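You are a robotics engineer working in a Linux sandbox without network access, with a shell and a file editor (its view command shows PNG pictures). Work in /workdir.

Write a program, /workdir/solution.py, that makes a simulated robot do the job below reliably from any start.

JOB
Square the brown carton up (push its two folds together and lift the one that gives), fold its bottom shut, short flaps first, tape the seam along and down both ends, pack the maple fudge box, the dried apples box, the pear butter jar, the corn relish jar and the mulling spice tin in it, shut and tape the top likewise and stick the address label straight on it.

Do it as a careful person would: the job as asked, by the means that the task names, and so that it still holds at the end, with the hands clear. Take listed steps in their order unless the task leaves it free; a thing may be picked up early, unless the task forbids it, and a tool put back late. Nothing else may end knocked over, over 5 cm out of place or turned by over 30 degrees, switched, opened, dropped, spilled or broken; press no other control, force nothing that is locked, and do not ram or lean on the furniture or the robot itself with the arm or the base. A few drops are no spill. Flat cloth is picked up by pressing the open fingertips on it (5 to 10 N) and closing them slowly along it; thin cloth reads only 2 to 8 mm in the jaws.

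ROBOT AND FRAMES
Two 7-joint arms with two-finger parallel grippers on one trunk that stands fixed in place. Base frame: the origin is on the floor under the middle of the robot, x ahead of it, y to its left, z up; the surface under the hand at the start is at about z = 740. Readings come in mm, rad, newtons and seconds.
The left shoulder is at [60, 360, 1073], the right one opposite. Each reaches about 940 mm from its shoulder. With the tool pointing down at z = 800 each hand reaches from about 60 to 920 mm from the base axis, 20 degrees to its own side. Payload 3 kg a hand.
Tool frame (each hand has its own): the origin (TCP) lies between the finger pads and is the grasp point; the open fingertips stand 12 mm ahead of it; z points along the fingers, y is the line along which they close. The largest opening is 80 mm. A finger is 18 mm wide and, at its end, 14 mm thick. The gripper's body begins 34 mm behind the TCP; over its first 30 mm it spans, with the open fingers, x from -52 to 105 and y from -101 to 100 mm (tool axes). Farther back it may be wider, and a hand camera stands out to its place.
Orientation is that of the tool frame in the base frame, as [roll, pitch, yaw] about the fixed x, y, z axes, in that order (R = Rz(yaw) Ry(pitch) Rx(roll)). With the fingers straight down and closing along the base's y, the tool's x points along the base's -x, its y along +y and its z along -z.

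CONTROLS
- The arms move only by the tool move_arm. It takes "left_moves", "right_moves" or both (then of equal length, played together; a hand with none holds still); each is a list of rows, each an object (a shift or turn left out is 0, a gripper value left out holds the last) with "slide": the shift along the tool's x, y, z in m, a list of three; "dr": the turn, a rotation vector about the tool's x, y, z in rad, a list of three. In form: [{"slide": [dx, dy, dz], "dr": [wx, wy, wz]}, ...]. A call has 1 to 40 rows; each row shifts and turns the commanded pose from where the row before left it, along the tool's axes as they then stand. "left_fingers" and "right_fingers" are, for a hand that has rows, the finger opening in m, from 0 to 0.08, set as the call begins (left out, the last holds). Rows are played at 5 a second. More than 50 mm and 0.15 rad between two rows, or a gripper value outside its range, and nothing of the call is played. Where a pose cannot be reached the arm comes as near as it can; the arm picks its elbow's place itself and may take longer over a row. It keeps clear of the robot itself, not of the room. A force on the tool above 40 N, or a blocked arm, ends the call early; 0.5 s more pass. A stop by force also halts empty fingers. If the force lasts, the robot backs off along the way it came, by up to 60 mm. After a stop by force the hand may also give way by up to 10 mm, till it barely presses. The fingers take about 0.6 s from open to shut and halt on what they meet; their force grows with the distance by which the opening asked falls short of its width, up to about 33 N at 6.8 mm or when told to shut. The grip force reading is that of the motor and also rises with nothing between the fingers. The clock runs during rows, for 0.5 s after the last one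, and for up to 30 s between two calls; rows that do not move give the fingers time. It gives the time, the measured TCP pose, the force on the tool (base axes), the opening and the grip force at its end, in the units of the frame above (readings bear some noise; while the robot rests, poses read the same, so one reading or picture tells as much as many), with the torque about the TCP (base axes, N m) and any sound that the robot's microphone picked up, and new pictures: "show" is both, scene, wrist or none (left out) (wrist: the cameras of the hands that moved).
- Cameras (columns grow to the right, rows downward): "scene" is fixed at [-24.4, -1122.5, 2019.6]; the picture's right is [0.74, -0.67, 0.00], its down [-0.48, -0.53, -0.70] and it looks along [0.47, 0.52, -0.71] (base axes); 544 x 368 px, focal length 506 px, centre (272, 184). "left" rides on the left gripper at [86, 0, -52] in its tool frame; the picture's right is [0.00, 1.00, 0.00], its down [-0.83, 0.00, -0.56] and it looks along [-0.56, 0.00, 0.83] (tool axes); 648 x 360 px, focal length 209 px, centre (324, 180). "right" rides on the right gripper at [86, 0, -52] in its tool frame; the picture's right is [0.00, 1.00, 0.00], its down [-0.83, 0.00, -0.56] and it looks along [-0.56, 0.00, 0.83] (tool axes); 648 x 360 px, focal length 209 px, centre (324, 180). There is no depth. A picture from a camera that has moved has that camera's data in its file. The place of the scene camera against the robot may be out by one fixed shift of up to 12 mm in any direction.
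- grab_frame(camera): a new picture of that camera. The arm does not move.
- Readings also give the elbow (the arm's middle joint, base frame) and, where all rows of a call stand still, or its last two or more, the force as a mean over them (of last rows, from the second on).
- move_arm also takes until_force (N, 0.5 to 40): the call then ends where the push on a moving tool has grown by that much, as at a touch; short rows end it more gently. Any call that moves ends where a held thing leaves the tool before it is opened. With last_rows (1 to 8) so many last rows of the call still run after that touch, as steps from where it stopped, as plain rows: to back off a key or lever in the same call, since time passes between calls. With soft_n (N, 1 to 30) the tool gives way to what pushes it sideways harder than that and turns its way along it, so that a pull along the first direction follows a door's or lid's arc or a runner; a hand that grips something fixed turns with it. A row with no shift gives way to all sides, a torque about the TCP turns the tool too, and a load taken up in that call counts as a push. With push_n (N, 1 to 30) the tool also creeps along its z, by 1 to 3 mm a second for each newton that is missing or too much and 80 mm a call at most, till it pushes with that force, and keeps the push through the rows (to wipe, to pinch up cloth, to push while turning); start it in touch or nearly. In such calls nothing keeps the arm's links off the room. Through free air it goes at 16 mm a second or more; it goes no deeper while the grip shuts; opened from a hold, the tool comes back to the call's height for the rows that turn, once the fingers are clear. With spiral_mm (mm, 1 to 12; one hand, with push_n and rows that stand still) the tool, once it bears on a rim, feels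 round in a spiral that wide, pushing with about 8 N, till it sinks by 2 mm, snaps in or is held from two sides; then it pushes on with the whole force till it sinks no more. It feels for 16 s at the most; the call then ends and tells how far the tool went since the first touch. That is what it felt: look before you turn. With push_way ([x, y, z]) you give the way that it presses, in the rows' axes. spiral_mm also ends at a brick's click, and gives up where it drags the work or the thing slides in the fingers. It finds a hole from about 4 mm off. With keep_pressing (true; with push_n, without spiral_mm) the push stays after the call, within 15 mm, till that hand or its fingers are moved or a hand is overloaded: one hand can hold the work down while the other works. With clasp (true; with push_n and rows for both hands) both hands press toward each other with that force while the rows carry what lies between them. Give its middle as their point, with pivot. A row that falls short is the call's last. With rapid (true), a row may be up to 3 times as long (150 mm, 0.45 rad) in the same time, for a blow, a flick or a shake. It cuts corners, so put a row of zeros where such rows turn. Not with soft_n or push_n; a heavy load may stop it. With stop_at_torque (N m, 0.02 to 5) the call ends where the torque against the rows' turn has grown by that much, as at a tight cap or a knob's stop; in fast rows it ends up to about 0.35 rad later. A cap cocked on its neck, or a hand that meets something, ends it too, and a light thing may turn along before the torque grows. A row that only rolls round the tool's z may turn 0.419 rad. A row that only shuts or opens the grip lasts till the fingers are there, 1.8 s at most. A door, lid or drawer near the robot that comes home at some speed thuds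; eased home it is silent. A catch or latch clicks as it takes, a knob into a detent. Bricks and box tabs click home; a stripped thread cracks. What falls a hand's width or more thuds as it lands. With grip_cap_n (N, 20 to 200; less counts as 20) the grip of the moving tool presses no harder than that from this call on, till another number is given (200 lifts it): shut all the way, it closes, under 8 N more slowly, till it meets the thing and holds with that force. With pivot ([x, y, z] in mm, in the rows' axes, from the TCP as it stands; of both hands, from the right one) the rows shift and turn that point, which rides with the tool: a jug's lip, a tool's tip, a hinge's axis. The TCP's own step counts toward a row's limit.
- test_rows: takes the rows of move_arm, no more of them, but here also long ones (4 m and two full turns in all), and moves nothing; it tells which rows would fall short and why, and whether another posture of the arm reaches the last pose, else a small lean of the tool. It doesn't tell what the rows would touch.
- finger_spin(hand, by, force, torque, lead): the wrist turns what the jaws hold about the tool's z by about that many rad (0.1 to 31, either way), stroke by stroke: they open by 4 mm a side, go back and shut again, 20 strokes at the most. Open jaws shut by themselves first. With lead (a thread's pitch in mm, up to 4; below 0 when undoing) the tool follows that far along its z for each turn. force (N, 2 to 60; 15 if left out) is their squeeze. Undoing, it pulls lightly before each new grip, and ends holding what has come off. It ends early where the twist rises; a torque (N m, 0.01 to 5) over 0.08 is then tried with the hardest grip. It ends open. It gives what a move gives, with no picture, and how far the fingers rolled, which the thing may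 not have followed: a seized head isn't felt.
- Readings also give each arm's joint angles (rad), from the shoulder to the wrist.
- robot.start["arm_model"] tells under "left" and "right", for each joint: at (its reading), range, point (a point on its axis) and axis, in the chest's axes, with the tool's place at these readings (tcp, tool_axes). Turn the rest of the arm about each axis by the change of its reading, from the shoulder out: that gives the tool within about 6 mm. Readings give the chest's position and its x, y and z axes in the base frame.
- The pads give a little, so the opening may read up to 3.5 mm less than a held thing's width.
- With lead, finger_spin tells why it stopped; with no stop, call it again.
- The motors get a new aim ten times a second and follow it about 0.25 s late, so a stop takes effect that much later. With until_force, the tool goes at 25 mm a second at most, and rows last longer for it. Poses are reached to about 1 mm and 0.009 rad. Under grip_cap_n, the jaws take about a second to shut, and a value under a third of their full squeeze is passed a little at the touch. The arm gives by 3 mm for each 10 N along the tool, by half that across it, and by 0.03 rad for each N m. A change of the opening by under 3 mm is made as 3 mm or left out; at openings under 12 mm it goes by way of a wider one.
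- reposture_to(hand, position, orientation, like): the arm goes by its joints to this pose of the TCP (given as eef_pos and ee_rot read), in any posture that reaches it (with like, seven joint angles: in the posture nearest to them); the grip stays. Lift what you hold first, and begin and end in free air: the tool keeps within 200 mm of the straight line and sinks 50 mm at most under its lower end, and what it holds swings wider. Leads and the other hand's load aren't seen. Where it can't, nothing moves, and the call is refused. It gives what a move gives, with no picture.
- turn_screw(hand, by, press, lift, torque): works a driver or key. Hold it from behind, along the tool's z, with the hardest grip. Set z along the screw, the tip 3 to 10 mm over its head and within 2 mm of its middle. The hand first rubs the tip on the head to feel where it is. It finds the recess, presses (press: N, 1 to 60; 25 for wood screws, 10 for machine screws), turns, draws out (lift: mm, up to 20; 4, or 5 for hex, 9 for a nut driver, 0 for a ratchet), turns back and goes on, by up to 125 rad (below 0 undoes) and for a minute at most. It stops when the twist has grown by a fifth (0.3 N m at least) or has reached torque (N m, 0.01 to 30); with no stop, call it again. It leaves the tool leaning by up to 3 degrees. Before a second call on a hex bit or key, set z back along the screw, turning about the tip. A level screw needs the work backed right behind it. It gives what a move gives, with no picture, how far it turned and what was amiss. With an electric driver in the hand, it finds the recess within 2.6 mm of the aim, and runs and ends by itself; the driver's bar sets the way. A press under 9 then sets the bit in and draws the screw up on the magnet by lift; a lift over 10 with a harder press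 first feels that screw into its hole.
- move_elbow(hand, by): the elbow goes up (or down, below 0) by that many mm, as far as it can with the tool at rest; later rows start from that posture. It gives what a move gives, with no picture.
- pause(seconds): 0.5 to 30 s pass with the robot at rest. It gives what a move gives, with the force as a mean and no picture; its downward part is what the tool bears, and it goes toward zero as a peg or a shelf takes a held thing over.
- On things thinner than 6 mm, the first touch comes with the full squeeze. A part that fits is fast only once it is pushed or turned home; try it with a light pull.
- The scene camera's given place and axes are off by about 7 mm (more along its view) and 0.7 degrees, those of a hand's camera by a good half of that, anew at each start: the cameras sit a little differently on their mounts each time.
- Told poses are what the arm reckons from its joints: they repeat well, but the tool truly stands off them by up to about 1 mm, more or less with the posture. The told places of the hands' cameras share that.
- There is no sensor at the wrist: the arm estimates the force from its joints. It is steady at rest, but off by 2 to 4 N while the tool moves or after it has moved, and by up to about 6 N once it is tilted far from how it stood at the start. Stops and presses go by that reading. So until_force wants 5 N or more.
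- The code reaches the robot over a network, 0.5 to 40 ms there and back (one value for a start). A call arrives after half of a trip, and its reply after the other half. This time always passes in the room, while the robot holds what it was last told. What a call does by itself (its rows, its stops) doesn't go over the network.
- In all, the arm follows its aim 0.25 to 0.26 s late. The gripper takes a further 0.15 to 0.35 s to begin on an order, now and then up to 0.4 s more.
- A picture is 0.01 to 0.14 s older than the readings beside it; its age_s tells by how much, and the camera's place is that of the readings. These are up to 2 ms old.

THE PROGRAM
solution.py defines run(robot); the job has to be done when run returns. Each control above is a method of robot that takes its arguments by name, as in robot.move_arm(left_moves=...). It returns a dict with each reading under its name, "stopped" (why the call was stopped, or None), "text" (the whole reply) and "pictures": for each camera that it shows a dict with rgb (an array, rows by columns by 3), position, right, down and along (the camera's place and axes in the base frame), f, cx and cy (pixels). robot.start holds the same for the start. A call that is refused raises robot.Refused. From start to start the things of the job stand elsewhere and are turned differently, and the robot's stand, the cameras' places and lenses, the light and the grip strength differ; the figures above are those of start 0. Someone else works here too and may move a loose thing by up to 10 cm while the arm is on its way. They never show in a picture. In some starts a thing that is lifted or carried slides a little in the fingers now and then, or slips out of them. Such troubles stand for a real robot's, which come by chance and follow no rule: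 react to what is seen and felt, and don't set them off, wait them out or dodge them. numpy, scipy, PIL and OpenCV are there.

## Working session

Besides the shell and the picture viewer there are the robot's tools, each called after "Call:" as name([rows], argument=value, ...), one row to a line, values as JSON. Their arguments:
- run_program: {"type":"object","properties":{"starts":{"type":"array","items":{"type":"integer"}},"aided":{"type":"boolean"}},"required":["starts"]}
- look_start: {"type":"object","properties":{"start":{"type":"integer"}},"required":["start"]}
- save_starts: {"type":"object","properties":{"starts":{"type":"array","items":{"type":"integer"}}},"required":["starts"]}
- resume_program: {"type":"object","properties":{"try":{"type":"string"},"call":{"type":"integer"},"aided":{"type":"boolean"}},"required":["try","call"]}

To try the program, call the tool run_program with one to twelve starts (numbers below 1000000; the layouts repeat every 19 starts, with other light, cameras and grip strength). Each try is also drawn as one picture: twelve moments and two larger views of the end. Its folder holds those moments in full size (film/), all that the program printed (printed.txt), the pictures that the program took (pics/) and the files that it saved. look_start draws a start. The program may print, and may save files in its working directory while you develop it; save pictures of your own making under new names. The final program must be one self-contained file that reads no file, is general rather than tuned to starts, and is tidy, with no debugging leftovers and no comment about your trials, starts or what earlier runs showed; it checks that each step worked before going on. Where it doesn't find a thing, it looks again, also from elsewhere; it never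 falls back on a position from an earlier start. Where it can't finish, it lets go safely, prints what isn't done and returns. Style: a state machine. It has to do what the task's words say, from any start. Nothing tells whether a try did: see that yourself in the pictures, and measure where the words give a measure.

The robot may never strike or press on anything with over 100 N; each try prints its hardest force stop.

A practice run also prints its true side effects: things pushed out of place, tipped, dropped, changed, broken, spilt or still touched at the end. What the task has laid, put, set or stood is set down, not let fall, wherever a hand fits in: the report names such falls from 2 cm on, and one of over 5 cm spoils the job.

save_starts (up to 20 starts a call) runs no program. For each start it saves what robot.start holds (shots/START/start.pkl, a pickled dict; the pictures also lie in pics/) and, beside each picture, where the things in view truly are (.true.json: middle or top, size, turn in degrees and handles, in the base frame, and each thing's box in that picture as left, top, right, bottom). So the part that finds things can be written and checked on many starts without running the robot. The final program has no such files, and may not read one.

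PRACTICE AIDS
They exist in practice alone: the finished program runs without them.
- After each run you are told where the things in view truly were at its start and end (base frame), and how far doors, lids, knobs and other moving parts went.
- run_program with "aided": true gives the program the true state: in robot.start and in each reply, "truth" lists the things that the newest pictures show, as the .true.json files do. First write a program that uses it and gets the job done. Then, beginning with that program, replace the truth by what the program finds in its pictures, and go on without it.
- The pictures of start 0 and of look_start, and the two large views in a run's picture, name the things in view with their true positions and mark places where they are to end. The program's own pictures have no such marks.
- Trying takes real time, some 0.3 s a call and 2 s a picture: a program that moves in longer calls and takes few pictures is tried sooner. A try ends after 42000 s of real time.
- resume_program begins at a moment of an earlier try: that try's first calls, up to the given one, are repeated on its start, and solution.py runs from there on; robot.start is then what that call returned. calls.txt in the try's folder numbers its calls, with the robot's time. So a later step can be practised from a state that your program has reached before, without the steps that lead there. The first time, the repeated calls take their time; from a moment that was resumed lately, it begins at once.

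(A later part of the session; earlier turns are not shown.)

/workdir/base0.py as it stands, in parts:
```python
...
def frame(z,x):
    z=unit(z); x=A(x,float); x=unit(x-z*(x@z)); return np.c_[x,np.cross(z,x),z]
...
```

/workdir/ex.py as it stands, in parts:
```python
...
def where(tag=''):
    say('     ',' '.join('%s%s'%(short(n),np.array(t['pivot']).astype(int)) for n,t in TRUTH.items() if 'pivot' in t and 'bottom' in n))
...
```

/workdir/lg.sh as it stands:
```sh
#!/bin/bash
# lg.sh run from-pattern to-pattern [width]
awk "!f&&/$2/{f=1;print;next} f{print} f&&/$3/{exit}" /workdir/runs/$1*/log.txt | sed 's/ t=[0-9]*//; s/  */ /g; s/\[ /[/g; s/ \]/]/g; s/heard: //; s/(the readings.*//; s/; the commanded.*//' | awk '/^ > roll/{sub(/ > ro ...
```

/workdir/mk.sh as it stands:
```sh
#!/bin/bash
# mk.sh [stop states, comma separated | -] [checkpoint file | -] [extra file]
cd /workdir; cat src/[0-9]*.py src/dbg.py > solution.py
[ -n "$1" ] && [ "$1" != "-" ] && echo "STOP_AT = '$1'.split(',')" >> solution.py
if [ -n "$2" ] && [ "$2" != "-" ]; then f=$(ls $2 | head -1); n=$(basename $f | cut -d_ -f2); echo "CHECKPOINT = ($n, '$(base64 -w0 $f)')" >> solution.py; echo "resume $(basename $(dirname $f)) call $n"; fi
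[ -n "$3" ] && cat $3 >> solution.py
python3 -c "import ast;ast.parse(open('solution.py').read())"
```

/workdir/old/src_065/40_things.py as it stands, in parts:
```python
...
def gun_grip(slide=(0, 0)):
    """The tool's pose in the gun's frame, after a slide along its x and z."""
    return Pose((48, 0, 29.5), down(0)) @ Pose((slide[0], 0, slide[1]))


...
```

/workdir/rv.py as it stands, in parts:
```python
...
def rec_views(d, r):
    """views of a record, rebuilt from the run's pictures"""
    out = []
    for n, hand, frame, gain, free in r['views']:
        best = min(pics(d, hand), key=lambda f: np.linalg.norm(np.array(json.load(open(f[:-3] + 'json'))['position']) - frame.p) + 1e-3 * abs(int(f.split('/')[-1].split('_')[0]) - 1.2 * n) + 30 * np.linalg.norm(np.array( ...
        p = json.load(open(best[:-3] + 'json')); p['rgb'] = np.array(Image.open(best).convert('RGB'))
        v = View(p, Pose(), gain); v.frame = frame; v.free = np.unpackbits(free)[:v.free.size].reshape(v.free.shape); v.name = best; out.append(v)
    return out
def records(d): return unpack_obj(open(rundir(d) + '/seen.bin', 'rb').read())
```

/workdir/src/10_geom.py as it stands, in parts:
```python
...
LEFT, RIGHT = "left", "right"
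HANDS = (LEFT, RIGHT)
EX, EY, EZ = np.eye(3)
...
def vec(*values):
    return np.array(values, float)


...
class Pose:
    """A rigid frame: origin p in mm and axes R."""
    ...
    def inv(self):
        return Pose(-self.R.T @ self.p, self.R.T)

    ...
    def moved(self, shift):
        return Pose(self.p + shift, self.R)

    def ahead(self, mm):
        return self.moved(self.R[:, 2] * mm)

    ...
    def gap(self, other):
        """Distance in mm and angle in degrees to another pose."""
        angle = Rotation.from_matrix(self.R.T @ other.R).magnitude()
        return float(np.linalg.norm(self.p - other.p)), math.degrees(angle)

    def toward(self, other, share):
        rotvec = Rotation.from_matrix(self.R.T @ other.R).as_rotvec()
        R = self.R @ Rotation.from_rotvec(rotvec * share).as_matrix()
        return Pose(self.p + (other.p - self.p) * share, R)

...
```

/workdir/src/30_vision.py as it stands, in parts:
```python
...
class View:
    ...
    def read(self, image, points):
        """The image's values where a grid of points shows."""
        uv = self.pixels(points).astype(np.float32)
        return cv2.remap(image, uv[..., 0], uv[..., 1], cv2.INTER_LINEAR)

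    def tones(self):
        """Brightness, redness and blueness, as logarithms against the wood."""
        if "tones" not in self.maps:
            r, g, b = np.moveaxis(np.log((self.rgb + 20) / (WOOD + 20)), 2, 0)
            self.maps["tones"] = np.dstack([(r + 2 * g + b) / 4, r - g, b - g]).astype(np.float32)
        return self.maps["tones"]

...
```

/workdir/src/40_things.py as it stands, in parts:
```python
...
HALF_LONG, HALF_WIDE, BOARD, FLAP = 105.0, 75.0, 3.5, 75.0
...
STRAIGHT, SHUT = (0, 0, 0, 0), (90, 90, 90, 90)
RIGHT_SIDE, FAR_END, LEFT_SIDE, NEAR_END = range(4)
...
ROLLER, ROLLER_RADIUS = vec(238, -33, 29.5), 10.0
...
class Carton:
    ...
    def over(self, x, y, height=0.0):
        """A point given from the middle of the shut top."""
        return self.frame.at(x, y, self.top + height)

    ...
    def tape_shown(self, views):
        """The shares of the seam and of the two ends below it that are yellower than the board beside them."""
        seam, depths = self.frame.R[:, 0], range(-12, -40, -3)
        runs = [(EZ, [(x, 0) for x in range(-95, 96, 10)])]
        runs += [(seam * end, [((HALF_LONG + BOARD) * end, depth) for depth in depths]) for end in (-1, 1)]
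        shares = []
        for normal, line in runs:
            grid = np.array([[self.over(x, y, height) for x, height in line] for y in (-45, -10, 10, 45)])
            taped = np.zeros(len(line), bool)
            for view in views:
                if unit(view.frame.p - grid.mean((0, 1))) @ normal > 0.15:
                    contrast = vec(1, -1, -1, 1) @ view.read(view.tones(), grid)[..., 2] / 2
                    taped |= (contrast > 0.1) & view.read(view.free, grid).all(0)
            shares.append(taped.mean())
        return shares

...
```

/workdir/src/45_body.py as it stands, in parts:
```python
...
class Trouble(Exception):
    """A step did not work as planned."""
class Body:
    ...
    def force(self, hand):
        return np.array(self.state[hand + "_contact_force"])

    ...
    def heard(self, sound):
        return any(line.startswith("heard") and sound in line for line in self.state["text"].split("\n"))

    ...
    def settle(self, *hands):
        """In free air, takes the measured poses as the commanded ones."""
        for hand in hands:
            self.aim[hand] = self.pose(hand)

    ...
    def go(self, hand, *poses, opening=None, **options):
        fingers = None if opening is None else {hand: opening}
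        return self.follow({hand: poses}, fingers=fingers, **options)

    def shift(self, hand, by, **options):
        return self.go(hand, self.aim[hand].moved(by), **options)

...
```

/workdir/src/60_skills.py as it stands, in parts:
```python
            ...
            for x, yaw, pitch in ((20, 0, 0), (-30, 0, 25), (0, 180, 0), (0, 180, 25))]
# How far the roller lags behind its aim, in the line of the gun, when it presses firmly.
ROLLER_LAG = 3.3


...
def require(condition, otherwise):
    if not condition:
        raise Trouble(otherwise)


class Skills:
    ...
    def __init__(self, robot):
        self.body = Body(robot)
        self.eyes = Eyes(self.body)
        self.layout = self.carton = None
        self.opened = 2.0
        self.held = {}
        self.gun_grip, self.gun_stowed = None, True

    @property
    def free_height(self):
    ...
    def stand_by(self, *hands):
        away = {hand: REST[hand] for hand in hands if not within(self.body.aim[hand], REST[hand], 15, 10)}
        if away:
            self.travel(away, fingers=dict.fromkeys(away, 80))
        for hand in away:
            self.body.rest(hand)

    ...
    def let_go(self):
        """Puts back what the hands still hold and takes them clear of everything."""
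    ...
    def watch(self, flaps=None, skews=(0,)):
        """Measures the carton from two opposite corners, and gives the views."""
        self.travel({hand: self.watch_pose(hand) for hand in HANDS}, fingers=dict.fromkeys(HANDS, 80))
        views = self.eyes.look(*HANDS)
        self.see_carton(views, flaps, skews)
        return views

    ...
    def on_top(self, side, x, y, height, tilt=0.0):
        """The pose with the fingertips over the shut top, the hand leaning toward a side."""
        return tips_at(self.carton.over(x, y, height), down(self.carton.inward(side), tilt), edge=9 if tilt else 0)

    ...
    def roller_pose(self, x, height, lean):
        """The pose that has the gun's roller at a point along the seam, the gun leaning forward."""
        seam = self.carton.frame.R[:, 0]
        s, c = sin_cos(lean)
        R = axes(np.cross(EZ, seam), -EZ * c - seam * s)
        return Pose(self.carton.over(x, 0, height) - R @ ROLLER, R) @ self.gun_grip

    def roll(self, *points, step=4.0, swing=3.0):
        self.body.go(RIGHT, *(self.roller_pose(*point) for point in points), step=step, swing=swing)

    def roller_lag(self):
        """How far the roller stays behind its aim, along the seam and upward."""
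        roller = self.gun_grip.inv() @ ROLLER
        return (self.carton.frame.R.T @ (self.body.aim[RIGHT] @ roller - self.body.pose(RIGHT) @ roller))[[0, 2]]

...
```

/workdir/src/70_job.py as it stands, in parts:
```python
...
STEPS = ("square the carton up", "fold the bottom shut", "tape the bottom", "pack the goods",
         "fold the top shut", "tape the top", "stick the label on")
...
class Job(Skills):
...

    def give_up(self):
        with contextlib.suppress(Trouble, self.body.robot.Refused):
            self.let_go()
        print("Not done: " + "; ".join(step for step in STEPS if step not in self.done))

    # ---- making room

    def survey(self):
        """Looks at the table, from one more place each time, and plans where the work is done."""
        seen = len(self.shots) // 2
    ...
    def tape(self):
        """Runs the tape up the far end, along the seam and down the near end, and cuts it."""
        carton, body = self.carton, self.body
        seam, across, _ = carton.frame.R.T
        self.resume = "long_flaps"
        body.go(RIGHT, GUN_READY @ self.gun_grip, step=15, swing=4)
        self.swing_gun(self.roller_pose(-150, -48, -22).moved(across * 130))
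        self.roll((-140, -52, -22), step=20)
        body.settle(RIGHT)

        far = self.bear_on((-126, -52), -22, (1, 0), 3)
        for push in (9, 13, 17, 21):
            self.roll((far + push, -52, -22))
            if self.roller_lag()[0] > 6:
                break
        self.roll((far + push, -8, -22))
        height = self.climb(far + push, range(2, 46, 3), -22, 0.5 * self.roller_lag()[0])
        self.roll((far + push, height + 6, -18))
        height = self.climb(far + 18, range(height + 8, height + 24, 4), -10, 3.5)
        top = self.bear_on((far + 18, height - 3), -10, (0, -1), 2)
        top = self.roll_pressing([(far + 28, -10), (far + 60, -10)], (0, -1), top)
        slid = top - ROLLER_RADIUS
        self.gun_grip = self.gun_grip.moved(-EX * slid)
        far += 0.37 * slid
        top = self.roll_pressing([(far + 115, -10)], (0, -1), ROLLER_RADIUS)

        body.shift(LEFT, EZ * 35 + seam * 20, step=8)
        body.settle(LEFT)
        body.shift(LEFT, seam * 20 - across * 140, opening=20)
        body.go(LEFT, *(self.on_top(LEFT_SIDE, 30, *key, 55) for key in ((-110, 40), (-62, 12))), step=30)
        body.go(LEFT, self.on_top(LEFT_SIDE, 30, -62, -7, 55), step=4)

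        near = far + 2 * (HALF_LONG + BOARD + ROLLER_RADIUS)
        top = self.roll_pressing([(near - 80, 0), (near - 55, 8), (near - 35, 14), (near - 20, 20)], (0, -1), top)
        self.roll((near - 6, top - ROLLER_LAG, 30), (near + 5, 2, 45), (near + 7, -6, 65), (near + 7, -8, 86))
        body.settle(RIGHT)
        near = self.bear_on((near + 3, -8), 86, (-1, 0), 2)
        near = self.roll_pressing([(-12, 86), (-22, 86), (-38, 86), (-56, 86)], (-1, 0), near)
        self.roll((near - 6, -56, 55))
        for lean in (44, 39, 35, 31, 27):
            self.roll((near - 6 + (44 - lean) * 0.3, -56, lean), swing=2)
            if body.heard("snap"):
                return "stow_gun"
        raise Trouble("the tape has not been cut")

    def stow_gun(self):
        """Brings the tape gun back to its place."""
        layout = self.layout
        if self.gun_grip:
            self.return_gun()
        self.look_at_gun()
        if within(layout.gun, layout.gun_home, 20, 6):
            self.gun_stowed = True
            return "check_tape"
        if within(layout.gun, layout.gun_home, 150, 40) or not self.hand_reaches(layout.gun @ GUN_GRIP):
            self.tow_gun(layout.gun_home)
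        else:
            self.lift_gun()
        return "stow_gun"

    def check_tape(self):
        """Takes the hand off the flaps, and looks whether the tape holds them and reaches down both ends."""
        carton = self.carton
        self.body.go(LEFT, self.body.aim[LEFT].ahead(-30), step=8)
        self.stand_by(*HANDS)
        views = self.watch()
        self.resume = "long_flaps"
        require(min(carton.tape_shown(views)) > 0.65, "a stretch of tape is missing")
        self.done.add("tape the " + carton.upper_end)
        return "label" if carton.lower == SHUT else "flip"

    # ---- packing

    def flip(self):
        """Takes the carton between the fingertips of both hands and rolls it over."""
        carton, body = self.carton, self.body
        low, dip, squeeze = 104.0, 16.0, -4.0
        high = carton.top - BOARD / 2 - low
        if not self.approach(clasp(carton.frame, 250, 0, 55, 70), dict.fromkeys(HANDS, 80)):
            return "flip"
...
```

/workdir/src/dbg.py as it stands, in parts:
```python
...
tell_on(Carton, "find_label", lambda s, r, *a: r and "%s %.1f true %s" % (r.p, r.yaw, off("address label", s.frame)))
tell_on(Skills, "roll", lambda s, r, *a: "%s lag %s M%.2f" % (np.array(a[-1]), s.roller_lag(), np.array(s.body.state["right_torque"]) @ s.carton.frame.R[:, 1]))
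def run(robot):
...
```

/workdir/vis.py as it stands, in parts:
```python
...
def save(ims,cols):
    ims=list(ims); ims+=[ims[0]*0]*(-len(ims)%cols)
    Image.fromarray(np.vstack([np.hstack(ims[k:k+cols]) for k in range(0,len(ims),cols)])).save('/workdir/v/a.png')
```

View /workdir/v/b.png

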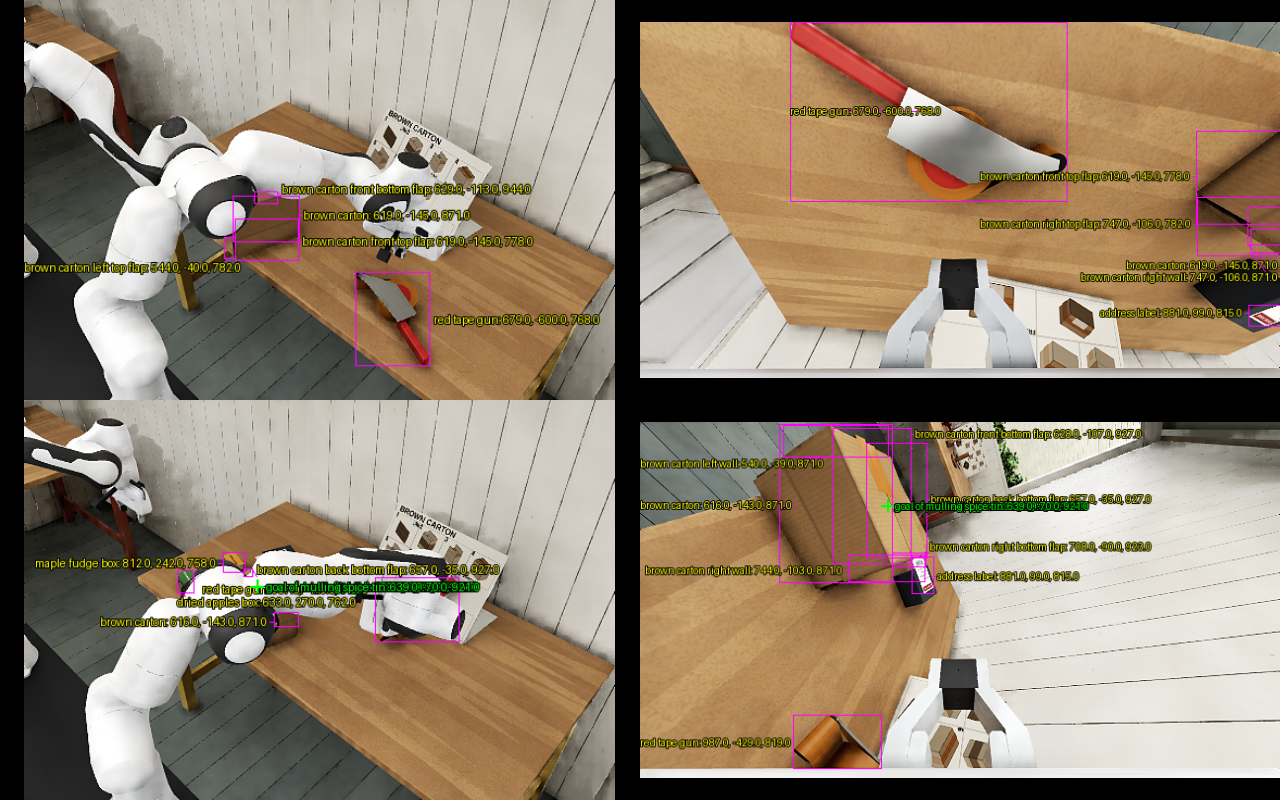

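Call:
resume_program(try="069_start46", call=157, aided=true)

```text
start 46: the program ran to its end; ended at 443 s after 44 calls; force stops 0; side effects: parcel back bottom is still touched; parcel gun is still touched; picture: runs/072_start46/film.png
truly, at the start (base frame, mm): brown carton middle [672.0, -370.0, 742.0], turned -81.0 degrees; maple fudge box middle [706.0, -142.0, 758.0], turned -126.0 degrees; brown carton inside top [623.0, -378.0, 818.0], turned -81.0 degrees; dried apples box middle [745.0, -26.0, 762.0], turned -31.0 degrees; pear butter jar middle [604.0, -150.0, 763.0], turned -89.0 degrees; corn relish jar middle [607.0, -72.0, 763.0], turned 130.0 degrees; mulling spice tin middle [659.0, 67.0, 760.0], turned 158.0 degrees; address label middle [861.0, -50.0, 815.0], turned -81.0 degrees; brown carton left bottom flap middle [579.0, -355.0, 748.0], turned to 0.0 degrees (shut 90.0, open 0.0); brown carton front bottom flap middle [579.0, -385.0, 742.0], turned to 0.0 degrees (shut 90.0, open 0.0); brown carton back bottom flap middle [603.0, -533.0, 751.0], turned to 0.0 degrees (shut 90.0, open 0.0); brown carton left wall middle [667.0, -340.0, 748.0], turned to 2.0 degrees (shut 90.0, open 0.0); brown carton back wall middle [696.0, -518.0, 751.0], turned to 178.0 degrees (shut 90.0, open 0.0); brown carton left top flap middle [756.0, -326.0, 748.0], turned to 0.0 degrees (shut 90.0, open 0.0); brown carton front top flap middle [765.0, -355.0, 742.0], turned to 0.0 degrees (shut 90.0, open 0.0); brown carton back top flap middle [788.0, -503.0, 751.0], turned to 0.0 degrees (shut 90.0, open 0.0)
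truly, at the end (base frame, mm): brown carton middle [627.0, -181.0, 871.0], turned -16.0 degrees; maple fudge box middle [584.0, 160.0, 758.0], turned -107.0 degrees; brown carton inside top [648.0, -107.0, 921.0], turned -16.0 degrees; pear butter jar middle [704.0, 153.0, 763.0], turned -155.0 degrees; corn relish jar middle [777.0, 216.0, 763.0], turned 63.0 degrees; mulling spice tin middle [696.0, 224.0, 760.0], turned 91.0 degrees; address label middle [861.0, -50.0, 815.0], turned -81.0 degrees; brown carton back bottom flap middle [665.0, -72.0, 927.0], turned to 90.3 degrees (shut 90.0, open 0.0); red tape gun middle [513.0, -59.0, 1023.0], turned -21.0 degrees; brown carton back wall middle [676.0, -35.0, 871.0], turned to 92.6 degrees (shut 90.0, open 0.0); brown carton left bottom flap middle [585.0, -90.0, 923.0], turned to 90.0 degrees (shut 90.0, open 0.0); brown carton front bottom flap middle [637.0, -144.0, 927.0], turned to 90.2 degrees (shut 90.0, open 0.0); brown carton right bottom flap middle [718.0, -125.0, 923.0], turned to 90.0 degrees (shut 90.0, open 0.0); brown carton left wall middle [549.0, -78.0, 871.0], turned to 87.4 degrees (shut 90.0, open 0.0); brown carton left top flap middle [549.0, -78.0, 782.0], turned to 0.0 degrees (shut 90.0, open 0.0); label feeder middle [887.0, -46.0, 777.0], turned -81.0 degrees
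truly, parts that move: brown carton left bottom flap turns from 90 (shut) to 0 (open) degrees: 0 at the start, 0 to 90 on the way, 90 at the end; brown carton front bottom flap turns from 90 (shut) to 0 (open) degrees: 0 at the start, 0 to 90.3 on the way, 90.2 at the end; brown carton back bottom flap turns from 90 (shut) to 0 (open) degrees: 0 at the start, 0 to 90.3 on the way, 90.3 at the end; brown carton left wall turns from 90 (shut) to 0 (open) degrees: 2 at the start, 2 to 87.4 on the way, 87.4 at the end; brown carton back wall turns from 90 (shut) to 0 (open) degrees: 178 at the start, 92.6 to 178 on the way, 92.6 at the end; brown carton left top flap turns from 90 (shut) to 0 (open) degrees: 0 at the start, 0 to 0 on the way, 0 at the end; brown carton front top flap turns from 90 (shut) to 0 (open) degrees: 0 at the start, 0 to 0 on the way, 0 at the end; brown carton back top flap turns from 90 (shut) to 0 (open) degrees: 0 at the start, 0 to 1.8 on the way, 0.2 at the end
tape: the tape has not been cut
ended #201 t=443
```

```bash
cd /workdir; ./lg.sh 072_start46 '#16[1]' '== flip' 170
```

```text
 #161 R[870 -159 1043] e[0.1 -0.5 0.4] F[1.6 0. -4.4] w22.0 > [-126. -52. -22.] lag [1.1 0.] M0.04
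 #162 R[866 -159 1043] e[-0.6 -0.9 0.6] F[2.6 -0.2 -5.] w22.0 > [-123. -52. -22.] lag [0.3 -0.3] M0.10
 #163 R[864 -157 1043] e[-0.2 -0.4 0.8] F[2. -0.5 -4.7] w22.0 > [-120. -52. -22.] lag [0.8 -0.4] M0.07
 #164 R[862 -157 1043] e[0.3 -1.2 0.6] F[5.2 -2.1 -5.7] w22.0 > [-117. -52. -22.] lag [2.9 0.8] M0.52
 #165 R[860 -157 1043] e[1.2 -1.7 1.1] F[7. -2.9 -4.5] w22.1 rip> [-114. -52. -22.] lag [4.6 0.7] M0.70
 #166 R[856 -156 1044] e[1.3 -2.2 1.3] F[8. -2.9 -5.5] w22.3 > [-109.6 -52. -22.] lag [6. 1.2] M0.87
 #167 R[852 -155 1044] e[1.5 -2.4 1.3] F[8.4 -2.2 -5.5] w22.6 > [-105.6 -52. -22.] lag [6.7 1.5] M0.98
 #168 R[851 -155 1087] e[0.8 -2.5 0.4] F[6.7 -0.8 -4.9] w22.7 rip> [-105.6 -8. -22.] lag [5.4 1.9] M0.86
 #169 R[851 -155 1096] e[0.8 -2.6 -0.1] F[7.6 -0.8 -5.1] w22.7 > [-105.6 2. -22.] lag [5.4 2.4] M0.97
 #170 R[851 -154 1100] e[0.5 -2.1 1.1] F[5.7 -0.5 -4.1] w22.7 rip> [-105.6 5. -22.] lag [3.2 0.1] M0.51
 #171 R[851 -154 1102] e[0.5 -1.2 0.1] F[3.9 -0.8 -5.3] w22.6 > [-105.6 8. -22.] lag [1.8 0.4] M0.34
 #172 R[839 -150 1116] e[0.1 -0.8 0.7] F[2.2 -0.6 -5.1] w22.0 > [-105.6 14. -18.] lag [-0.5 -1.1] M0.09
 #173 R[811 -140 1129] e[-0.3 -0.7 0.7] F[2.1 -0.6 -5.6] w22.0 > [-100.6 16. -10.] lag [0.4 -0.5] M-0.04
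 #174 R[810 -140 1126] e[-0.6 -0.7 0.5] F[1.9 -0.6 -5.7] w22.0 > [-100.6 13. -10.] lag [-0.2 -0.5] M0.07
 #175 R[811 -140 1124] e[0.1 -0.5 1.5] F[3.3 -0.2 -2.7] w22.0 > [-100.6 10. -10.] lag [0.7 -1.3] M0.13
 #176 R[811 -140 1123] e[0.2 -0.4 3.9] F[4.1 -0.5 2.4] w22.0 > [-100.6 7. -10.] lag [-0.1 -4.1] M-0.06
 #177 R[801 -136 1122] e[-0.3 0.1 2.3] F[3.1 -0.9 1.1] w22.0 > [-90.6 7.8 -10.] lag [-1.8 -2.9] M-0.42
 #178 R[771 -128 1122] e[0.2 -1.4 2.4] F[4. 0.3 3.] w22.0 rip> [-58.6 7.6 -10.] lag [-0.9 -3.] M-0.43
 #179 R[718 -110 1122] e[-0.5 -1.4 2.5] F[4.3 -0.5 3.9] w22.0 rip, rip> [-3.4 6.7 -10.] lag [-2.2 -3.3] M-0.53
 #180 L[559 -85 969] e[-0. 0.6 -0.7] F[0.1 -1.1 -2.6] w80.0 
 #181 L[583 54 968] e[-0. -0. -0.2] F[0.8 -1.8 -2.1] w20.2 
 #182 L[640 -30 953] e[-0.1 0.5 -1.] F[2.2 -3.4 -3.3] w20.2 
 #183 L[641 -31 942] e[1.3 0. 6.9] F[1. -3.4 10.2] w20.2 
 #184 R[647 -87 1131] e[0.1 -1.4 2.5] F[3.4 -0.6 3.] w22.1 rip, rip, rip> [38.6 6.7 0.] lag [-0.4 -2.7] M-0.11
 #185 R[598 -71 1134] e[0.9 -2.1 3.5] F[4.9 -2.1 6.4] w22.0 rip> [63.6 6.4 8.] lag [2.6 -3.4] M0.20
 #186 R[560 -58 1134] e[0.6 -1.6 3.5] F[4.7 -0.8 5.6] w22.0 rip> [83.6 6.4 14.] lag [3.5 -3.6] M0.33
 #187 R[526 -47 1130] e[0.6 -1.2 2.8] F[4.4 -0.5 4.2] w22.0 rip> [98.6 6.6 20.] lag [3.7 -3.3] M0.51
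 #188 R[398 -5 1054] e[0.6 -1.3 -0.1] F[2.9 -1.3 -4.1] w22.1 
 #189 R[353 11 966] e[0.8 -0.2 -0.9] F[2.8 -0.5 -5.] w22.1 > [125.6 -8. 86.] lag [0.8 1.3] M-0.21
 #190 R[356 10 967] e[-0.5 -0.3 0.5] F[2.8 -0.4 -5.4] w22.1 > [121.6 -8. 86.] lag [-0.2 -1.2] M-0.19
 #191 R[357 10 967] e[-1.8 0.5 0.3] F[-0.7 0.9 -4.7] w22.1 rip> [118.6 -8. 86.] lag [-2. 0.3] M-0.53
 #192 R[359 9 963] e[-0.9 0.3 0.7] F[-0.9 0.2 -4.2] w22.1 > [117.4 -12. 86.] lag [-1.2 -0.1] M-0.39
 #193 R[360 9 953] e[-1.5 0.3 0.2] F[-2.8 1.1 -4.9] w22.1 rip> [116.1 -22. 86.] lag [-1.6 0.] M-0.52
 #194 R[361 8 937] e[-1.7 -0.3 0.2] F[-2.4 2.9 -5.] w22.1 rip> [115. -38. 86.] lag [-1.8 0.8] M-0.48
 #195 R[362 8 919] e[-1.6 -0.3 0.2] F[-2.8 1.4 -4.6] w22.1 > [114.1 -56. 86.] lag [-1.7 0.4] M-0.43
 #196 R[415 -10 1010] e[-0.4 -0.6 0.5] F[3.1 -0.8 -4.5] w22.6 > [110.4 -56. 55.] lag [0.6 -1.2] M-0.21
 #197 R[442 -19 1034] e[-0.6 -0.5 0.3] F[2.7 -0.4 -5.5] w22.6 > [110.4 -56. 44.] lag [0.4 -0.9] M-0.17
 #198 R[454 -24 1043] e[-1. -1.3 0.1] F[2.3 -0.2 -5.1] w22.6 > [111.9 -56. 39.] lag [-0.7 -0.] M-0.33
 #199 R[465 -26 1049] e[-0.9 -0.7 0.1] F[2.9 -0.3 -4.4] w22.6 > [113.1 -56. 35.] lag [-0.5 -0.1] M-0.25
 #200 R[475 -30 1055] e[-1.6 -0.4 0.7] F[0.5 0.3 -3.5] w22.4 > [114.3 -56. 31.] lag [-1.1 -0.8] M-0.39
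 #201 R[484 -32 1061] e[-3.4 0.8 1.4] F[-4.3 1.4 0.8] w22.6 > [115.5 -56. 27.] lag [-5. -1.] M-0.66
 (175 s)
```

```bash
cd /workdir; cat > sub.py <<'E'
def sub(f,a,b):
    f='/workdir/src/'+[x for x in __import__('os').listdir('/workdir/src') if x.startswith(f)][0]
    s=open(f).read(); assert s.count(a)==1,(f,a,s.count(a)); open(f,'w').write(s.replace(a,b))
def between(f,a,b,new):
    f='/workdir/src/'+[x for x in __import__('os').listdir('/workdir/src') if x.startswith(f)][0]
    s=open(f).read(); assert s.count(a)==1,(f,a,s.count(a)); i=s.index(a); j=s.index(b,i) if b else len(s); open(f,'w').write(s[:i]+new+s[j:])
E
python3 - <<'E'
from sub import *
sub('60','''        self.body.go(RIGHT, *(self.roller_pose(*point) for point in points), step=step, swing=swing)
''','''        """Moves the roller through points (x, height, lean); the gun turns about it."""
        roller = Pose(self.gun_grip.inv() @ ROLLER)
        keys = [self.body.aim[RIGHT] @ roller] + [self.roller_pose(*point) @ roller for point in points]
        poses = [a.toward(b, share) @ roller.inv() for a, b in zip(keys, keys[1:])
                 for share in np.linspace(0, 1, 2 + int(a.gap(b)[1] / 7))[1:]]
        self.body.go(RIGHT, *poses, step=step, swing=swing)
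''')
sub('70','self.roll((near - 6, -56, 55))','self.roll((near - 6, -56, 52))')
E
./mk.sh flip,recover 'runs/069_start46/ck_157_tape.bin'
```

```text
resume 069_start46 call 157
```

Call:
resume_program(try="069_start46", call=157, aided=true)

```text
start 46: the program ran to its end; ended at 484 s after 59 calls; force stops 0; side effects: none; picture: runs/073_start46/film.png
truly, at the start (base frame, mm): brown carton middle [672.0, -370.0, 742.0], turned -81.0 degrees; maple fudge box middle [706.0, -142.0, 758.0], turned -126.0 degrees; brown carton inside top [623.0, -378.0, 818.0], turned -81.0 degrees; dried apples box middle [745.0, -26.0, 762.0], turned -31.0 degrees; pear butter jar middle [604.0, -150.0, 763.0], turned -89.0 degrees; corn relish jar middle [607.0, -72.0, 763.0], turned 130.0 degrees; mulling spice tin middle [659.0, 67.0, 760.0], turned 158.0 degrees; address label middle [861.0, -50.0, 815.0], turned -81.0 degrees; brown carton left bottom flap middle [579.0, -355.0, 748.0], turned to 0.0 degrees (shut 90.0, open 0.0); brown carton front bottom flap middle [579.0, -385.0, 742.0], turned to 0.0 degrees (shut 90.0, open 0.0); brown carton back bottom flap middle [603.0, -533.0, 751.0], turned to 0.0 degrees (shut 90.0, open 0.0); brown carton left wall middle [667.0, -340.0, 748.0], turned to 2.0 degrees (shut 90.0, open 0.0); brown carton back wall middle [696.0, -518.0, 751.0], turned to 178.0 degrees (shut 90.0, open 0.0); brown carton left top flap middle [756.0, -326.0, 748.0], turned to 0.0 degrees (shut 90.0, open 0.0); brown carton front top flap middle [765.0, -355.0, 742.0], turned to 0.0 degrees (shut 90.0, open 0.0); brown carton back top flap middle [788.0, -503.0, 751.0], turned to 0.0 degrees (shut 90.0, open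 0.0)
truly, at the end (base frame, mm): brown carton middle [632.0, -183.0, 871.0], turned -15.0 degrees; maple fudge box middle [584.0, 160.0, 758.0], turned -107.0 degrees; brown carton inside top [652.0, -109.0, 921.0], turned -15.0 degrees; dried apples box middle [622.0, 250.0, 762.0], turned -107.0 degrees; pear butter jar middle [704.0, 153.0, 763.0], turned -155.0 degrees; corn relish jar middle [777.0, 216.0, 763.0], turned 63.0 degrees; mulling spice tin middle [696.0, 224.0, 760.0], turned 91.0 degrees; address label middle [861.0, -50.0, 815.0], turned -81.0 degrees; brown carton right bottom flap middle [722.0, -126.0, 923.0], turned to 89.7 degrees (shut 90.0, open 0.0); brown carton front bottom flap middle [642.0, -146.0, 927.0], turned to 89.7 degrees (shut 90.0, open 0.0); brown carton left bottom flap middle [589.0, -93.0, 923.0], turned to 89.7 degrees (shut 90.0, open 0.0); brown carton back bottom flap middle [669.0, -73.0, 927.0], turned to 90.0 degrees (shut 90.0, open 0.0); brown carton right wall middle [758.0, -138.0, 871.0], turned to 87.4 degrees (shut 90.0, open 0.0); brown carton left wall middle [552.0, -81.0, 871.0], turned to 87.4 degrees (shut 90.0, open 0.0); brown carton back wall middle [679.0, -37.0, 871.0], turned to 92.6 degrees (shut 90.0, open 0.0); brown carton right top flap middle [758.0, -138.0, 782.0], turned to -0.0 degrees (shut 90.0, open 0.0)
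truly, parts that move: brown carton left bottom flap turns from 90 (shut) to 0 (open) degrees: 0 at the start, 0 to 89.7 on the way, 89.7 at the end; brown carton front bottom flap turns from 90 (shut) to 0 (open) degrees: 0 at the start, 0 to 89.9 on the way, 89.7 at the end; brown carton back bottom flap turns from 90 (shut) to 0 (open) degrees: 0 at the start, 0 to 90 on the way, 90 at the end; brown carton left wall turns from 90 (shut) to 0 (open) degrees: 2 at the start, 2 to 87.5 on the way, 87.4 at the end; brown carton back wall turns from 90 (shut) to 0 (open) degrees: 178 at the start, 92.5 to 178 on the way, 92.6 at the end; brown carton left top flap turns from 90 (shut) to 0 (open) degrees: 0 at the start, 0 to 0 on the way, 0 at the end; brown carton front top flap turns from 90 (shut) to 0 (open) degrees: 0 at the start, 0 to 0 on the way, 0 at the end; brown carton back top flap turns from 90 (shut) to 0 (open) degrees: 0 at the start, 0 to 1.6 on the way, 0.1 at the end
check tape: a stretch of tape is missing
ended #216 t=484
```

```bash
cd /workdir; ./lg.sh 073_start46 '#18[6]' '== flip' 170; grep -c rip runs/073_start46/log.txt
```

```text
 #186 R[522 -43 1132] e[-1. 1.2 3.3] F[2.7 -0.4 2.] w22.0 rip> [100.7 5.1 20.] lag [-0.4 -3.5] M0.22
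 #187 R[403 -2 1076] e[-0.6 2.9 3.3] F[3.6 -0.6 -4.7] w22.0 
 #188 R[346 17 971] e[-0.9 3.6 4.2] F[2.3 -0.4 -4.4] w22.0 > [127.7 -8. 86.] lag [-2.4 -2.8] M-0.17
 #189 R[352 12 967] e[0.4 0.3 0.3] F[3.5 -1.5 -4.5] w22.0 > [123.7 -8. 86.] lag [0.6 -1.] M-0.44
 #190 R[354 11 967] e[0.4 0.2 0.] F[2.5 -0.8 -4.4] w22.0 > [120.7 -8. 86.] lag [0.6 -0.7] M-0.39
 #191 R[356 12 966] e[-1.1 1.6 -0.3] F[-3.6 1. -4.6] w22.0 rip> [117.7 -8. 86.] lag [-1.7 1.1] M-0.52
 #192 R[358 10 966] e[-1.2 1. -0.3] F[-2.7 0.3 -4.6] w22.0 > [114.7 -8. 86.] lag [-1.6 1.1] M-0.49
 #193 R[361 9 966] e[-1.4 1.1 -1.] F[-3. 0.9 -3.8] w22.0 > [111.7 -8. 86.] lag [-1.7 1.2] M-0.50
 #194 R[364 9 966] e[-1.9 1.4 -0.9] F[-1.9 0.9 -3.6] w22.0 > [108.7 -8. 86.] lag [-2.3 1.5] M-0.51
 #195 R[364 8 962] e[-2.5 1.5 -0.5] F[-4.1 1.9 -3.] w22.0 > [107.7 -12. 86.] lag [-2.9 1.1] M-0.48
 #196 R[365 8 952] e[-1.8 1.1 -0.3] F[-4.1 1.6 -4.4] w22.0 rip> [107.4 -22. 86.] lag [-2.1 0.9] M-0.45
 #197 R[366 8 936] e[-1. 1.2 -0.8] F[-2.5 0.4 -4.5] w22.0 rip> [106.7 -38. 86.] lag [-1.3 1.] M-0.43
 #198 R[366 7 918] e[-2. 1.1 -0.6] F[-2. 1.1 -5.3] w22.0 > [105.4 -56. 86.] lag [-2.4 1.6] M-0.46
 #199 R[427 -13 1018] e[-0.5 -0. -0.5] F[-0.2 0.8 -5.5] w22.4 > [102.2 -56. 52.] lag [-1.1 1.2] M-0.85
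 #200 R[448 -21 1036] e[-0.7 -0.8 -0.5] F[0.2 0.4 -5.2] w22.4 snap> [102.2 -56. 44.] lag [-0.7 0.8] M-0.63
 (176 s)
== stow_gun #200
 #201 R[448 -20 1048] e[-0.6 -0. -0.] F[1. 0.5 -4.9] w22.4 
 #202 R[540 -208 1155] e[0.2 -0.1 0.2] F[3.6 -1.4 -4.7] w22.1 
 #203 R[644 -567 789] e[2.6 -0.1 1.3] F[-1.2 -0.3 -4.3] w22.0 
 #204 R[748 -742 773] e[3.5 0.7 0.8] F[0.3 0.3 -4.6] w22.0 
 #205 R[745 -744 754] e[1.4 -1.2 2.] F[0.9 -1.2 0.] w22.0 
 #206 R[744 -744 753] e[0. -0.6 0.5] F[0. 0.5 0.2] w50.0 
 #207 R[744 -743 835] e[0.1 -0.2 0.2] F[-0.4 0.7 -0.9] w50.0 
 #208 R[693 -702 931] e[-0.4 0. 0.7] F[1.7 -0.7 -0.7] w50.0 
 >#209 see_gun [703.4 -751.8] 11.3 true - sc0.79 0.8s
 (50 s)
== check_tape #209
 #210 L[647 -8 952] e[-0.7 -0.4 -0.2] F[2.7 -4.6 -3.7] w20.2 
 #211 L[520 330 1060] e[-0.2 -0.1 0.2] F[0.2 0.9 -1.1] w80.0 R[540 -480 1060] e[0.4 -0.5 0.1] F[-0.3 0.4 -0.8] w80.0 
 #212 repose L[520 330 1060] e[-0.3 -0.3 -0.4] F[-0.8 -0.4 -1.7] w80.0 
 #213 repose R[540 -480 1060] e[-0.3 0.2 -0.1] F[0.1 -1.7 -0.2] w80.0 
 #214 L[562 51 1059] e[0.4 0.3 1.1] F[-0.7 0.4 1.] w80.0 R[734 -258 1060] e[1. -0.2 1.7] F[-0.8 0.6 -1.7] w80.0 
 >#216 see_carton [656. -109.4] 164.1 sk88 [90 90 90 90] true [2.9 77.4 131.] yaw+1 tilt90 fb89 kb90 kt0 kw92 lb89 lw87 rb89 rw87 sc0.48 2.3s
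 > tape_shown [65. 0. 100.]
 (17 s)

11
```

```bash
cd /workdir; cat > t_tape.py <<'E'
exec(open('/workdir/rv.py').read())
d=sys.argv[1]; R=[r for r in records(d) if r['state']=='check_tape']; r=R[int(sys.argv[2]) if len(sys.argv)>2 else 0]
vs=rec_views(d,r); c=r['after']
print(c.tape_shown(vs))
rows=[]
for v in vs:
    ys=np.arange(-75,76,1.0)
    far=np.array([[c.over(-108.5,y,h) for h in np.arange(-80,0.)] for y in ys])
    top=np.array([[c.over(x,y,0) for x in np.arange(-108,108.)] for y in ys])
    near=np.array([[c.over(108.5,y,h) for h in np.arange(0,-80.,-1)] for y in ys])
    g=np.concatenate([far,top,near],1)
    b=v.read(v.tones(),g)[...,2]
    rows.append(np.hstack([cv2.resize(v.rgb,(544,302)),cv2.resize(np.vstack([v.read(v.rgb,g),np.dstack([np.clip(128+b*300,0,255)]*3)]),None,fx=1,fy=1)]))
Image.fromarray(np.clip(np.vstack(rows),0,255).astype(np.uint8)).save('/workdir/v/b.png')
E
python3 t_tape.py 073_start46
```

```text
[np.float64(0.65), np.float64(0.0), np.float64(1.0)]
```

View /workdir/v/b.png

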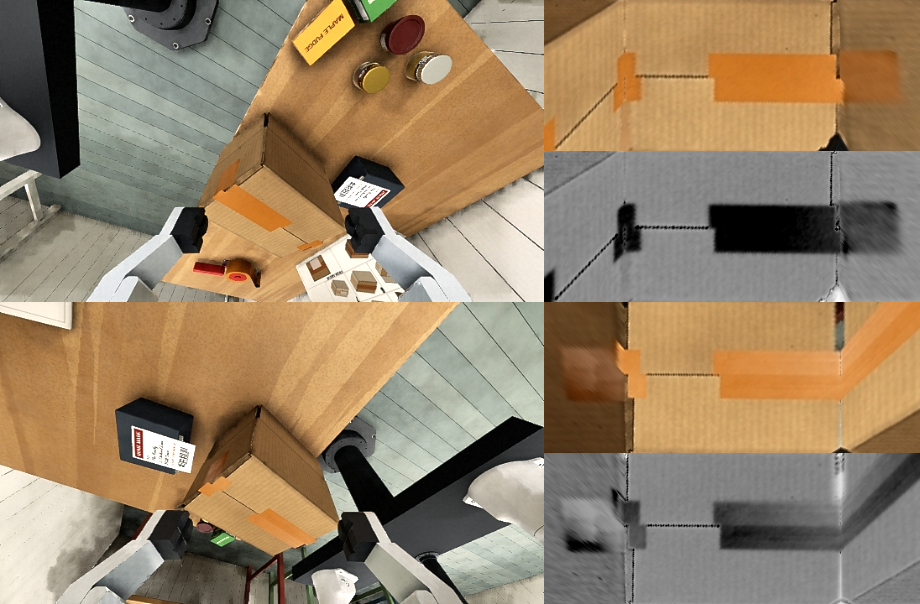

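```bash
cd /workdir; ./lg.sh 073_start46 '#16[3]' '#186' 170
```

```text
 #163 R[864 -157 1044] e[-0.5 0. 1.5] F[2.2 -1. -4.4] w22.0 > [-120. -52. -22.] lag [-0.5 -1.6] M0.13
 #164 R[862 -157 1044] e[0.3 -1.1 1.3] F[5.1 -2.5 -5.5] w22.0 > [-117. -52. -22.] lag [2.4 -0.3] M0.64
 #165 R[859 -157 1044] e[0.7 -1.6 1.4] F[6.6 -3.3 -4.8] w22.1 rip> [-114. -52. -22.] lag [3.7 0.1] M0.74
 #166 R[855 -156 1044] e[1.8 -2.1 2.1] F[8.2 -3.2 -5.6] w22.4 > [-108.7 -52. -22.] lag [6. 0.2] M0.91
 #167 R[851 -154 1044] e[1.4 -2.1 1.4] F[8.4 -3.1 -5.9] w22.8 > [-104.7 -52. -22.] lag [6. 1.1] M1.07
 #168 R[848 -153 1043] e[1.7 -2.3 1.1] F[7.6 -2.5 -5.8] w23.2 > [-100.7 -52. -22.] lag [6.4 1.4] M1.11
 #169 R[847 -153 1087] e[1.2 -1.9 0.6] F[7.6 -1. -5.7] w23.3 rip, rip> [-100.7 -8. -22.] lag [4.9 1.3] M0.87
 #170 R[848 -152 1097] e[1.5 -1.6 0.7] F[6.4 -1.7 -5.3] w23.3 > [-100.7 2. -22.] lag [4.7 0.9] M0.82
 #171 R[848 -152 1101] e[1.5 -1.4 1.9] F[4.9 -1.6 -3.2] w23.3 > [-100.7 5. -22.] lag [4. -0.7] M0.51
 #172 R[847 -152 1104] e[0.7 -0.8 2.] F[4.3 -1.9 -2.9] w23.3 rip> [-100.7 8. -22.] lag [1.5 -1.7] M0.28
 #173 R[835 -147 1117] e[0.6 0.6 1.7] F[2.8 -0.8 -3.9] w22.0 > [-100.7 14. -18.] lag [-1.1 -2.5] M0.13
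 #174 R[810 -138 1130] e[0.3 0.9 1.9] F[2.2 -0.8 -5.5] w22.0 > [-99.7 16. -10.] lag [-1. -2.2] M0.19
 #175 R[810 -139 1127] e[0.3 -0. 1.8] F[2.2 -0.9 -5.3] w22.0 > [-99.7 13. -10.] lag [-0.7 -2.1] M0.12
 #176 R[801 -136 1126] e[0.1 0.4 2.1] F[1.9 -1.3 -5.4] w22.0 > [-89.7 11.8 -10.] lag [-1. -2.4] M0.09
 #177 R[770 -126 1125] e[0.3 0.1 1.5] F[3.2 0.7 -2.4] w22.0 > [-57.7 11.3 -10.] lag [-1.1 -2.] M-0.18
 #178 R[717 -108 1124] e[-0.3 0.3 1.1] F[2.3 0.8 -2.4] w22.0 snap> [-1.3 6.7 -10.] lag [-2.2 -1.7] M-0.07
 #179 L[559 -84 969] e[0.5 1. -0.8] F[0.3 -0.5 -3.9] w80.0 rip
 #180 L[583 55 970] e[-0.7 -0. 0.9] F[0.4 -1.9 -3.5] w20.2 
 #181 L[640 -31 954] e[0.2 -0.2 -0.4] F[0.7 -4.3 -4.8] w20.2 
 #182 L[641 -32 942] e[1.2 -0.6 7.] F[1. -5.2 13.4] w20.2 
 #183 R[645 -85 1132] e[-0.7 0.2 2.2] F[4.5 0.4 1.5] w22.0 rip, rip> [40.7 5.8 0.] lag [-2. -2.4] M-0.20
 #184 R[594 -68 1135] e[-0.9 0.8 3.] F[3.8 -1.7 2.8] w22.0 rip> [65.7 5.2 8.] lag [-1.2 -3.1] M0.01
 #185 R[556 -54 1135] e[-0.9 1.2 3.3] F[3.4 -0.5 1.9] w22.0 rip> [85.7 5.1 14.] lag [-0.7 -3.4] M0.18
 #186 R[522 -43 1132] e[-1. 1.2 3.3] F[2.7 -0.4 2.] w22.0 rip
```

```bash
cd /workdir; python3 - <<'E'
from sub import *
between('60','    def roller_lag(self):',None,'''    def roller_push(self, way):
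        """How hard the roller presses one way, given as (along the seam, up)."""
        return (self.carton.frame.R.T @ (self.idle - self.body.force(RIGHT)))[[0, 2]] @ way

    def bear_on(self, point, lean, way, give):
        """Advances the roller from free air to a surface, and gives how far along the way that is."""
        point, way = vec(*point), vec(*way)
        self.body.settle(RIGHT)
        self.idle = self.body.force(RIGHT)
        for _ in range(12):
            self.roll((*point, lean), step=3)
            if self.roller_push(way) > 3:
                return (point @ way - give * self.roller_push(way)) * way.sum()
            point += way * 3
        raise Trouble("the roller does not meet the carton")

    def climb(self, x, heights, lean, push):
        """Raises the roller till it no longer presses along the seam; gives that height."""
        for height in heights:
            self.roll((x, height, lean))
            if self.roller_push((1, 0)) < push:
                return height
        raise Trouble("the roller does not get over the edge")

    def roll_pressing(self, points, way, surface):
        """Rolls through points (place, lean) on a surface that lies this way; gives where it was last felt."""
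        way = vec(*way)
        for place, lean in points:
            self.roll((*np.where(way, surface + way * ROLLER_PUSH * END_GIVE, place), lean), step=5)
            require(self.roller_push(way[::-1] * (-1, 1)) < ROLLER_PUSH, "the roller is caught")
            surface += way.sum() * 0.8 * END_GIVE * (ROLLER_PUSH - self.roller_push(way))
        return surface
''')
sub('60','''# How far the roller lags behind its aim, in the line of the gun, when it presses firmly.
ROLLER_LAG = 3.3
''','''# How hard the roller presses (N), and how far it gives (mm a newton) in the line of the gun and across it.
ROLLER_PUSH, END_GIVE, SIDE_GIVE = 8.5, 0.32, 0.9
''')
sub('60','        self.gun_grip, self.gun_stowed = None, True\n','        self.gun_grip, self.gun_stowed = None, True\n        self.idle = np.zeros(3)\n')
between('70','        self.roll((-140, -52, -22), step=20)','    def stow_gun','''        self.roll((-140, -52, -22), step=20)
        self.roll((-130, -52, -22))

        far = self.bear_on((-126, -52), -22, (1, 0), SIDE_GIVE)
        for inside in (9, 13, 17, 21):
            self.roll((far + inside, -52, -22))
            if self.roller_push((1, 0)) > 6.5:
                break
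        self.roll((far + inside, -8, -22))
        height = self.climb(far + inside, range(2, 46, 3), -22, 0.5 * self.roller_push((1, 0)))
        self.roll((far + inside, height + 6, -18))
        height = self.climb(far + 18, range(height + 8, height + 24, 4), -10, 3)
        top = self.bear_on((far + 18, height - 3), -10, (0, -1), END_GIVE)
        top = self.roll_pressing([(far + 22, -10), (far + 32, -10), (far + 60, -10)], (0, -1), top)
        slid = top - ROLLER_RADIUS
        self.gun_grip = self.gun_grip.moved(-EX * slid)
        far += 0.37 * slid
        top = self.roll_pressing([(far + 90, -10), (far + 115, -10)], (0, -1), ROLLER_RADIUS)

        body.shift(LEFT, EZ * 35 + seam * 20, step=8)
        body.settle(LEFT)
        body.shift(LEFT, seam * 20 - across * 140, opening=20)
        body.go(LEFT, *(self.on_top(LEFT_SIDE, 30, *key, 55) for key in ((-110, 40), (-62, 12))), step=30)
        body.go(LEFT, self.on_top(LEFT_SIDE, 30, -62, -9, 55), step=4)

        near = far + 2 * (HALF_LONG + BOARD + ROLLER_RADIUS)
        stretch = [(near - 100, -5), (near - 80, 0), (near - 55, 8), (near - 35, 14), (near - 20, 20)]
        top = self.roll_pressing(stretch, (0, -1), top)
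        self.roll((near - 6, top - 3, 30), (near + 5, 2, 45), (near + 7, -6, 65), (near + 7, -8, 86))
        near = self.bear_on((near + 3, -8), 86, (-1, 0), END_GIVE)
        near = self.roll_pressing([(-12, 86), (-22, 86), (-38, 86), (-56, 86)], (-1, 0), near)
        self.roll((near - 6, -56, 52))
        for lean in (44, 39, 35, 31, 27):
            self.roll((near - 6 + (44 - lean) * 0.3, -56, lean), swing=2)
            if body.heard("snap"):
                return "stow_gun"
        raise Trouble("the tape has not been cut")

''')
sub('dbg','''"%s lag %s M%.2f" % (np.array(a[-1]), s.roller_lag(), np.array(s.body.state["right_torque"]) @ s.carton.frame.R[:, 1]))''','''"%s push %.1f %.1f" % (np.array(a[-1]), s.roller_push((1, 0)), s.roller_push((0, -1))))''')
E
cat >> t_tape.py <<'E'
np.set_printoptions(precision=0,suppress=True,linewidth=220)
for v in vs:
    for name,line in (('top',[(x,0) for x in range(-95,96,19)]),('far',[(-108.5,h) for h in range(-12,-50,-6)]),('near',[(108.5,h) for h in range(-12,-50,-6)])):
        g=np.array([[c.over(x,y,h) for x,h in line] for y in (-45,-10,10,45)])
        t=np.einsum('i,ijk->kj',vec(-1,1,1,-1)/2,v.read(v.tones(),g))
        print(name,*(t*100))
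E
python3 t_tape.py 073_start46
```

```text
[np.float64(0.65), np.float64(0.0), np.float64(1.0)]
top [-16.  -1.   1.  -3. -12. -27. -24. -27. -27. -21. -22.] [14. -1. -1.  0. 16. 25. 25. 25. 25. 24. 22.] [-25.  -0.   0.   1. -29. -48. -49. -50. -45. -42. -36.]
far [ -1.  -6.  -8.  -6. -11.  45.   4.] [ 1.  1.  1.  1.  2. -6.  0.] [ 1. -1. -1. -1. -5. 29. -1.]
near [-8. -6. -8. -9. -4. -3. -5.] [21. 21. 20. 19. 18. 17. 18.] [-26. -26. -24. -25. -21. -22. -23.]
top [-10.  -3.  -2.  -5.  -2. -16. -12. -16. -10.  -7.  -1.] [16.  0.  0.  1.  5. 20. 18. 18. 17. 15. 12.] [-21.  -0.   1.  -1.  -6. -29. -25. -25. -18. -17. -12.]
far [32. 19. 18. 20. 29. 18. 10.] [ 5.  8.  9.  8.  5.  9. 15.] [11.  5.  2.  4.  9.  1. -6.]
near [-7. -8. -8. -3.  1.  7. 13.] [ 13.   4.   3.   2.  -3.  -9. -10.] [-17. -10.  -8.  -5.   1.  10.  13.]
```

```bash
cd /workdir; python3 - <<'E'
from sub import *
sub('40','''that are yellower than the board beside them."""''','''that differ from the board beside them."""''')
sub('40','''                    contrast = vec(1, -1, -1, 1) @ view.read(view.tones(), grid)[..., 2] / 2
                    taped |= (contrast > 0.1) & view.read(view.free, grid).all(0)
''','''                    contrast = np.tensordot(vec(-1, 1, 1, -1) / 2, view.read(view.tones(), grid), 1)
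                    differs = np.linalg.norm(contrast * (0.25, 1, 0.5), axis=1) > 0.05
                    taped |= differs & view.read(view.free, grid).all(0)
''')
between('70','    def check_tape(self):','    # ---- packing','''    def check_tape(self):
        """Takes the hand off the flaps, and looks whether the tape covers the seam and reaches down both ends."""
        carton, step = self.carton, "tape the " + self.carton.upper_end
        self.body.go(LEFT, self.body.aim[LEFT].ahead(-30), step=8)
        self.stand_by(*HANDS)
        seam, *ends = carton.tape_shown(self.watch())
        self.visits[step] += 1
        if seam > 0.85 and min(ends) > 0.6:
            self.done.add(step)
        elif self.visits[step] < 3:
            print("A stretch of tape is missing.")
            return "long_flaps"
        return "label" if carton.lower == SHUT else "flip"

''')
sub('70','''    def give_up(self):
        with contextlib.suppress(Trouble, self.body.robot.Refused):
            self.let_go()
        print("Not done: " + "; ".join(step for step in STEPS if step not in self.done))
''','''    def give_up(self):
        with contextlib.suppress(Trouble, self.body.robot.Refused):
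            self.let_go()
        return "report"

    def report(self):
        missing = [step for step in STEPS if step not in self.done]
        print("Not done: " + "; ".join(missing) if missing else "The parcel is done.")
''')
sub('70','''        self.stand_by(*HANDS)


def run''','''        self.stand_by(*HANDS)
        return "report"


def run''')
E
python3 t_tape.py 073_start46 | head -1; ./mk.sh recover 'runs/069_start46/ck_157_tape.bin' <(echo "
def HOOK(job): job.idle=np.zeros(3)")
```

```text
[np.float64(0.65), np.float64(1.0), np.float64(1.0)]
resume 069_start46 call 157
```

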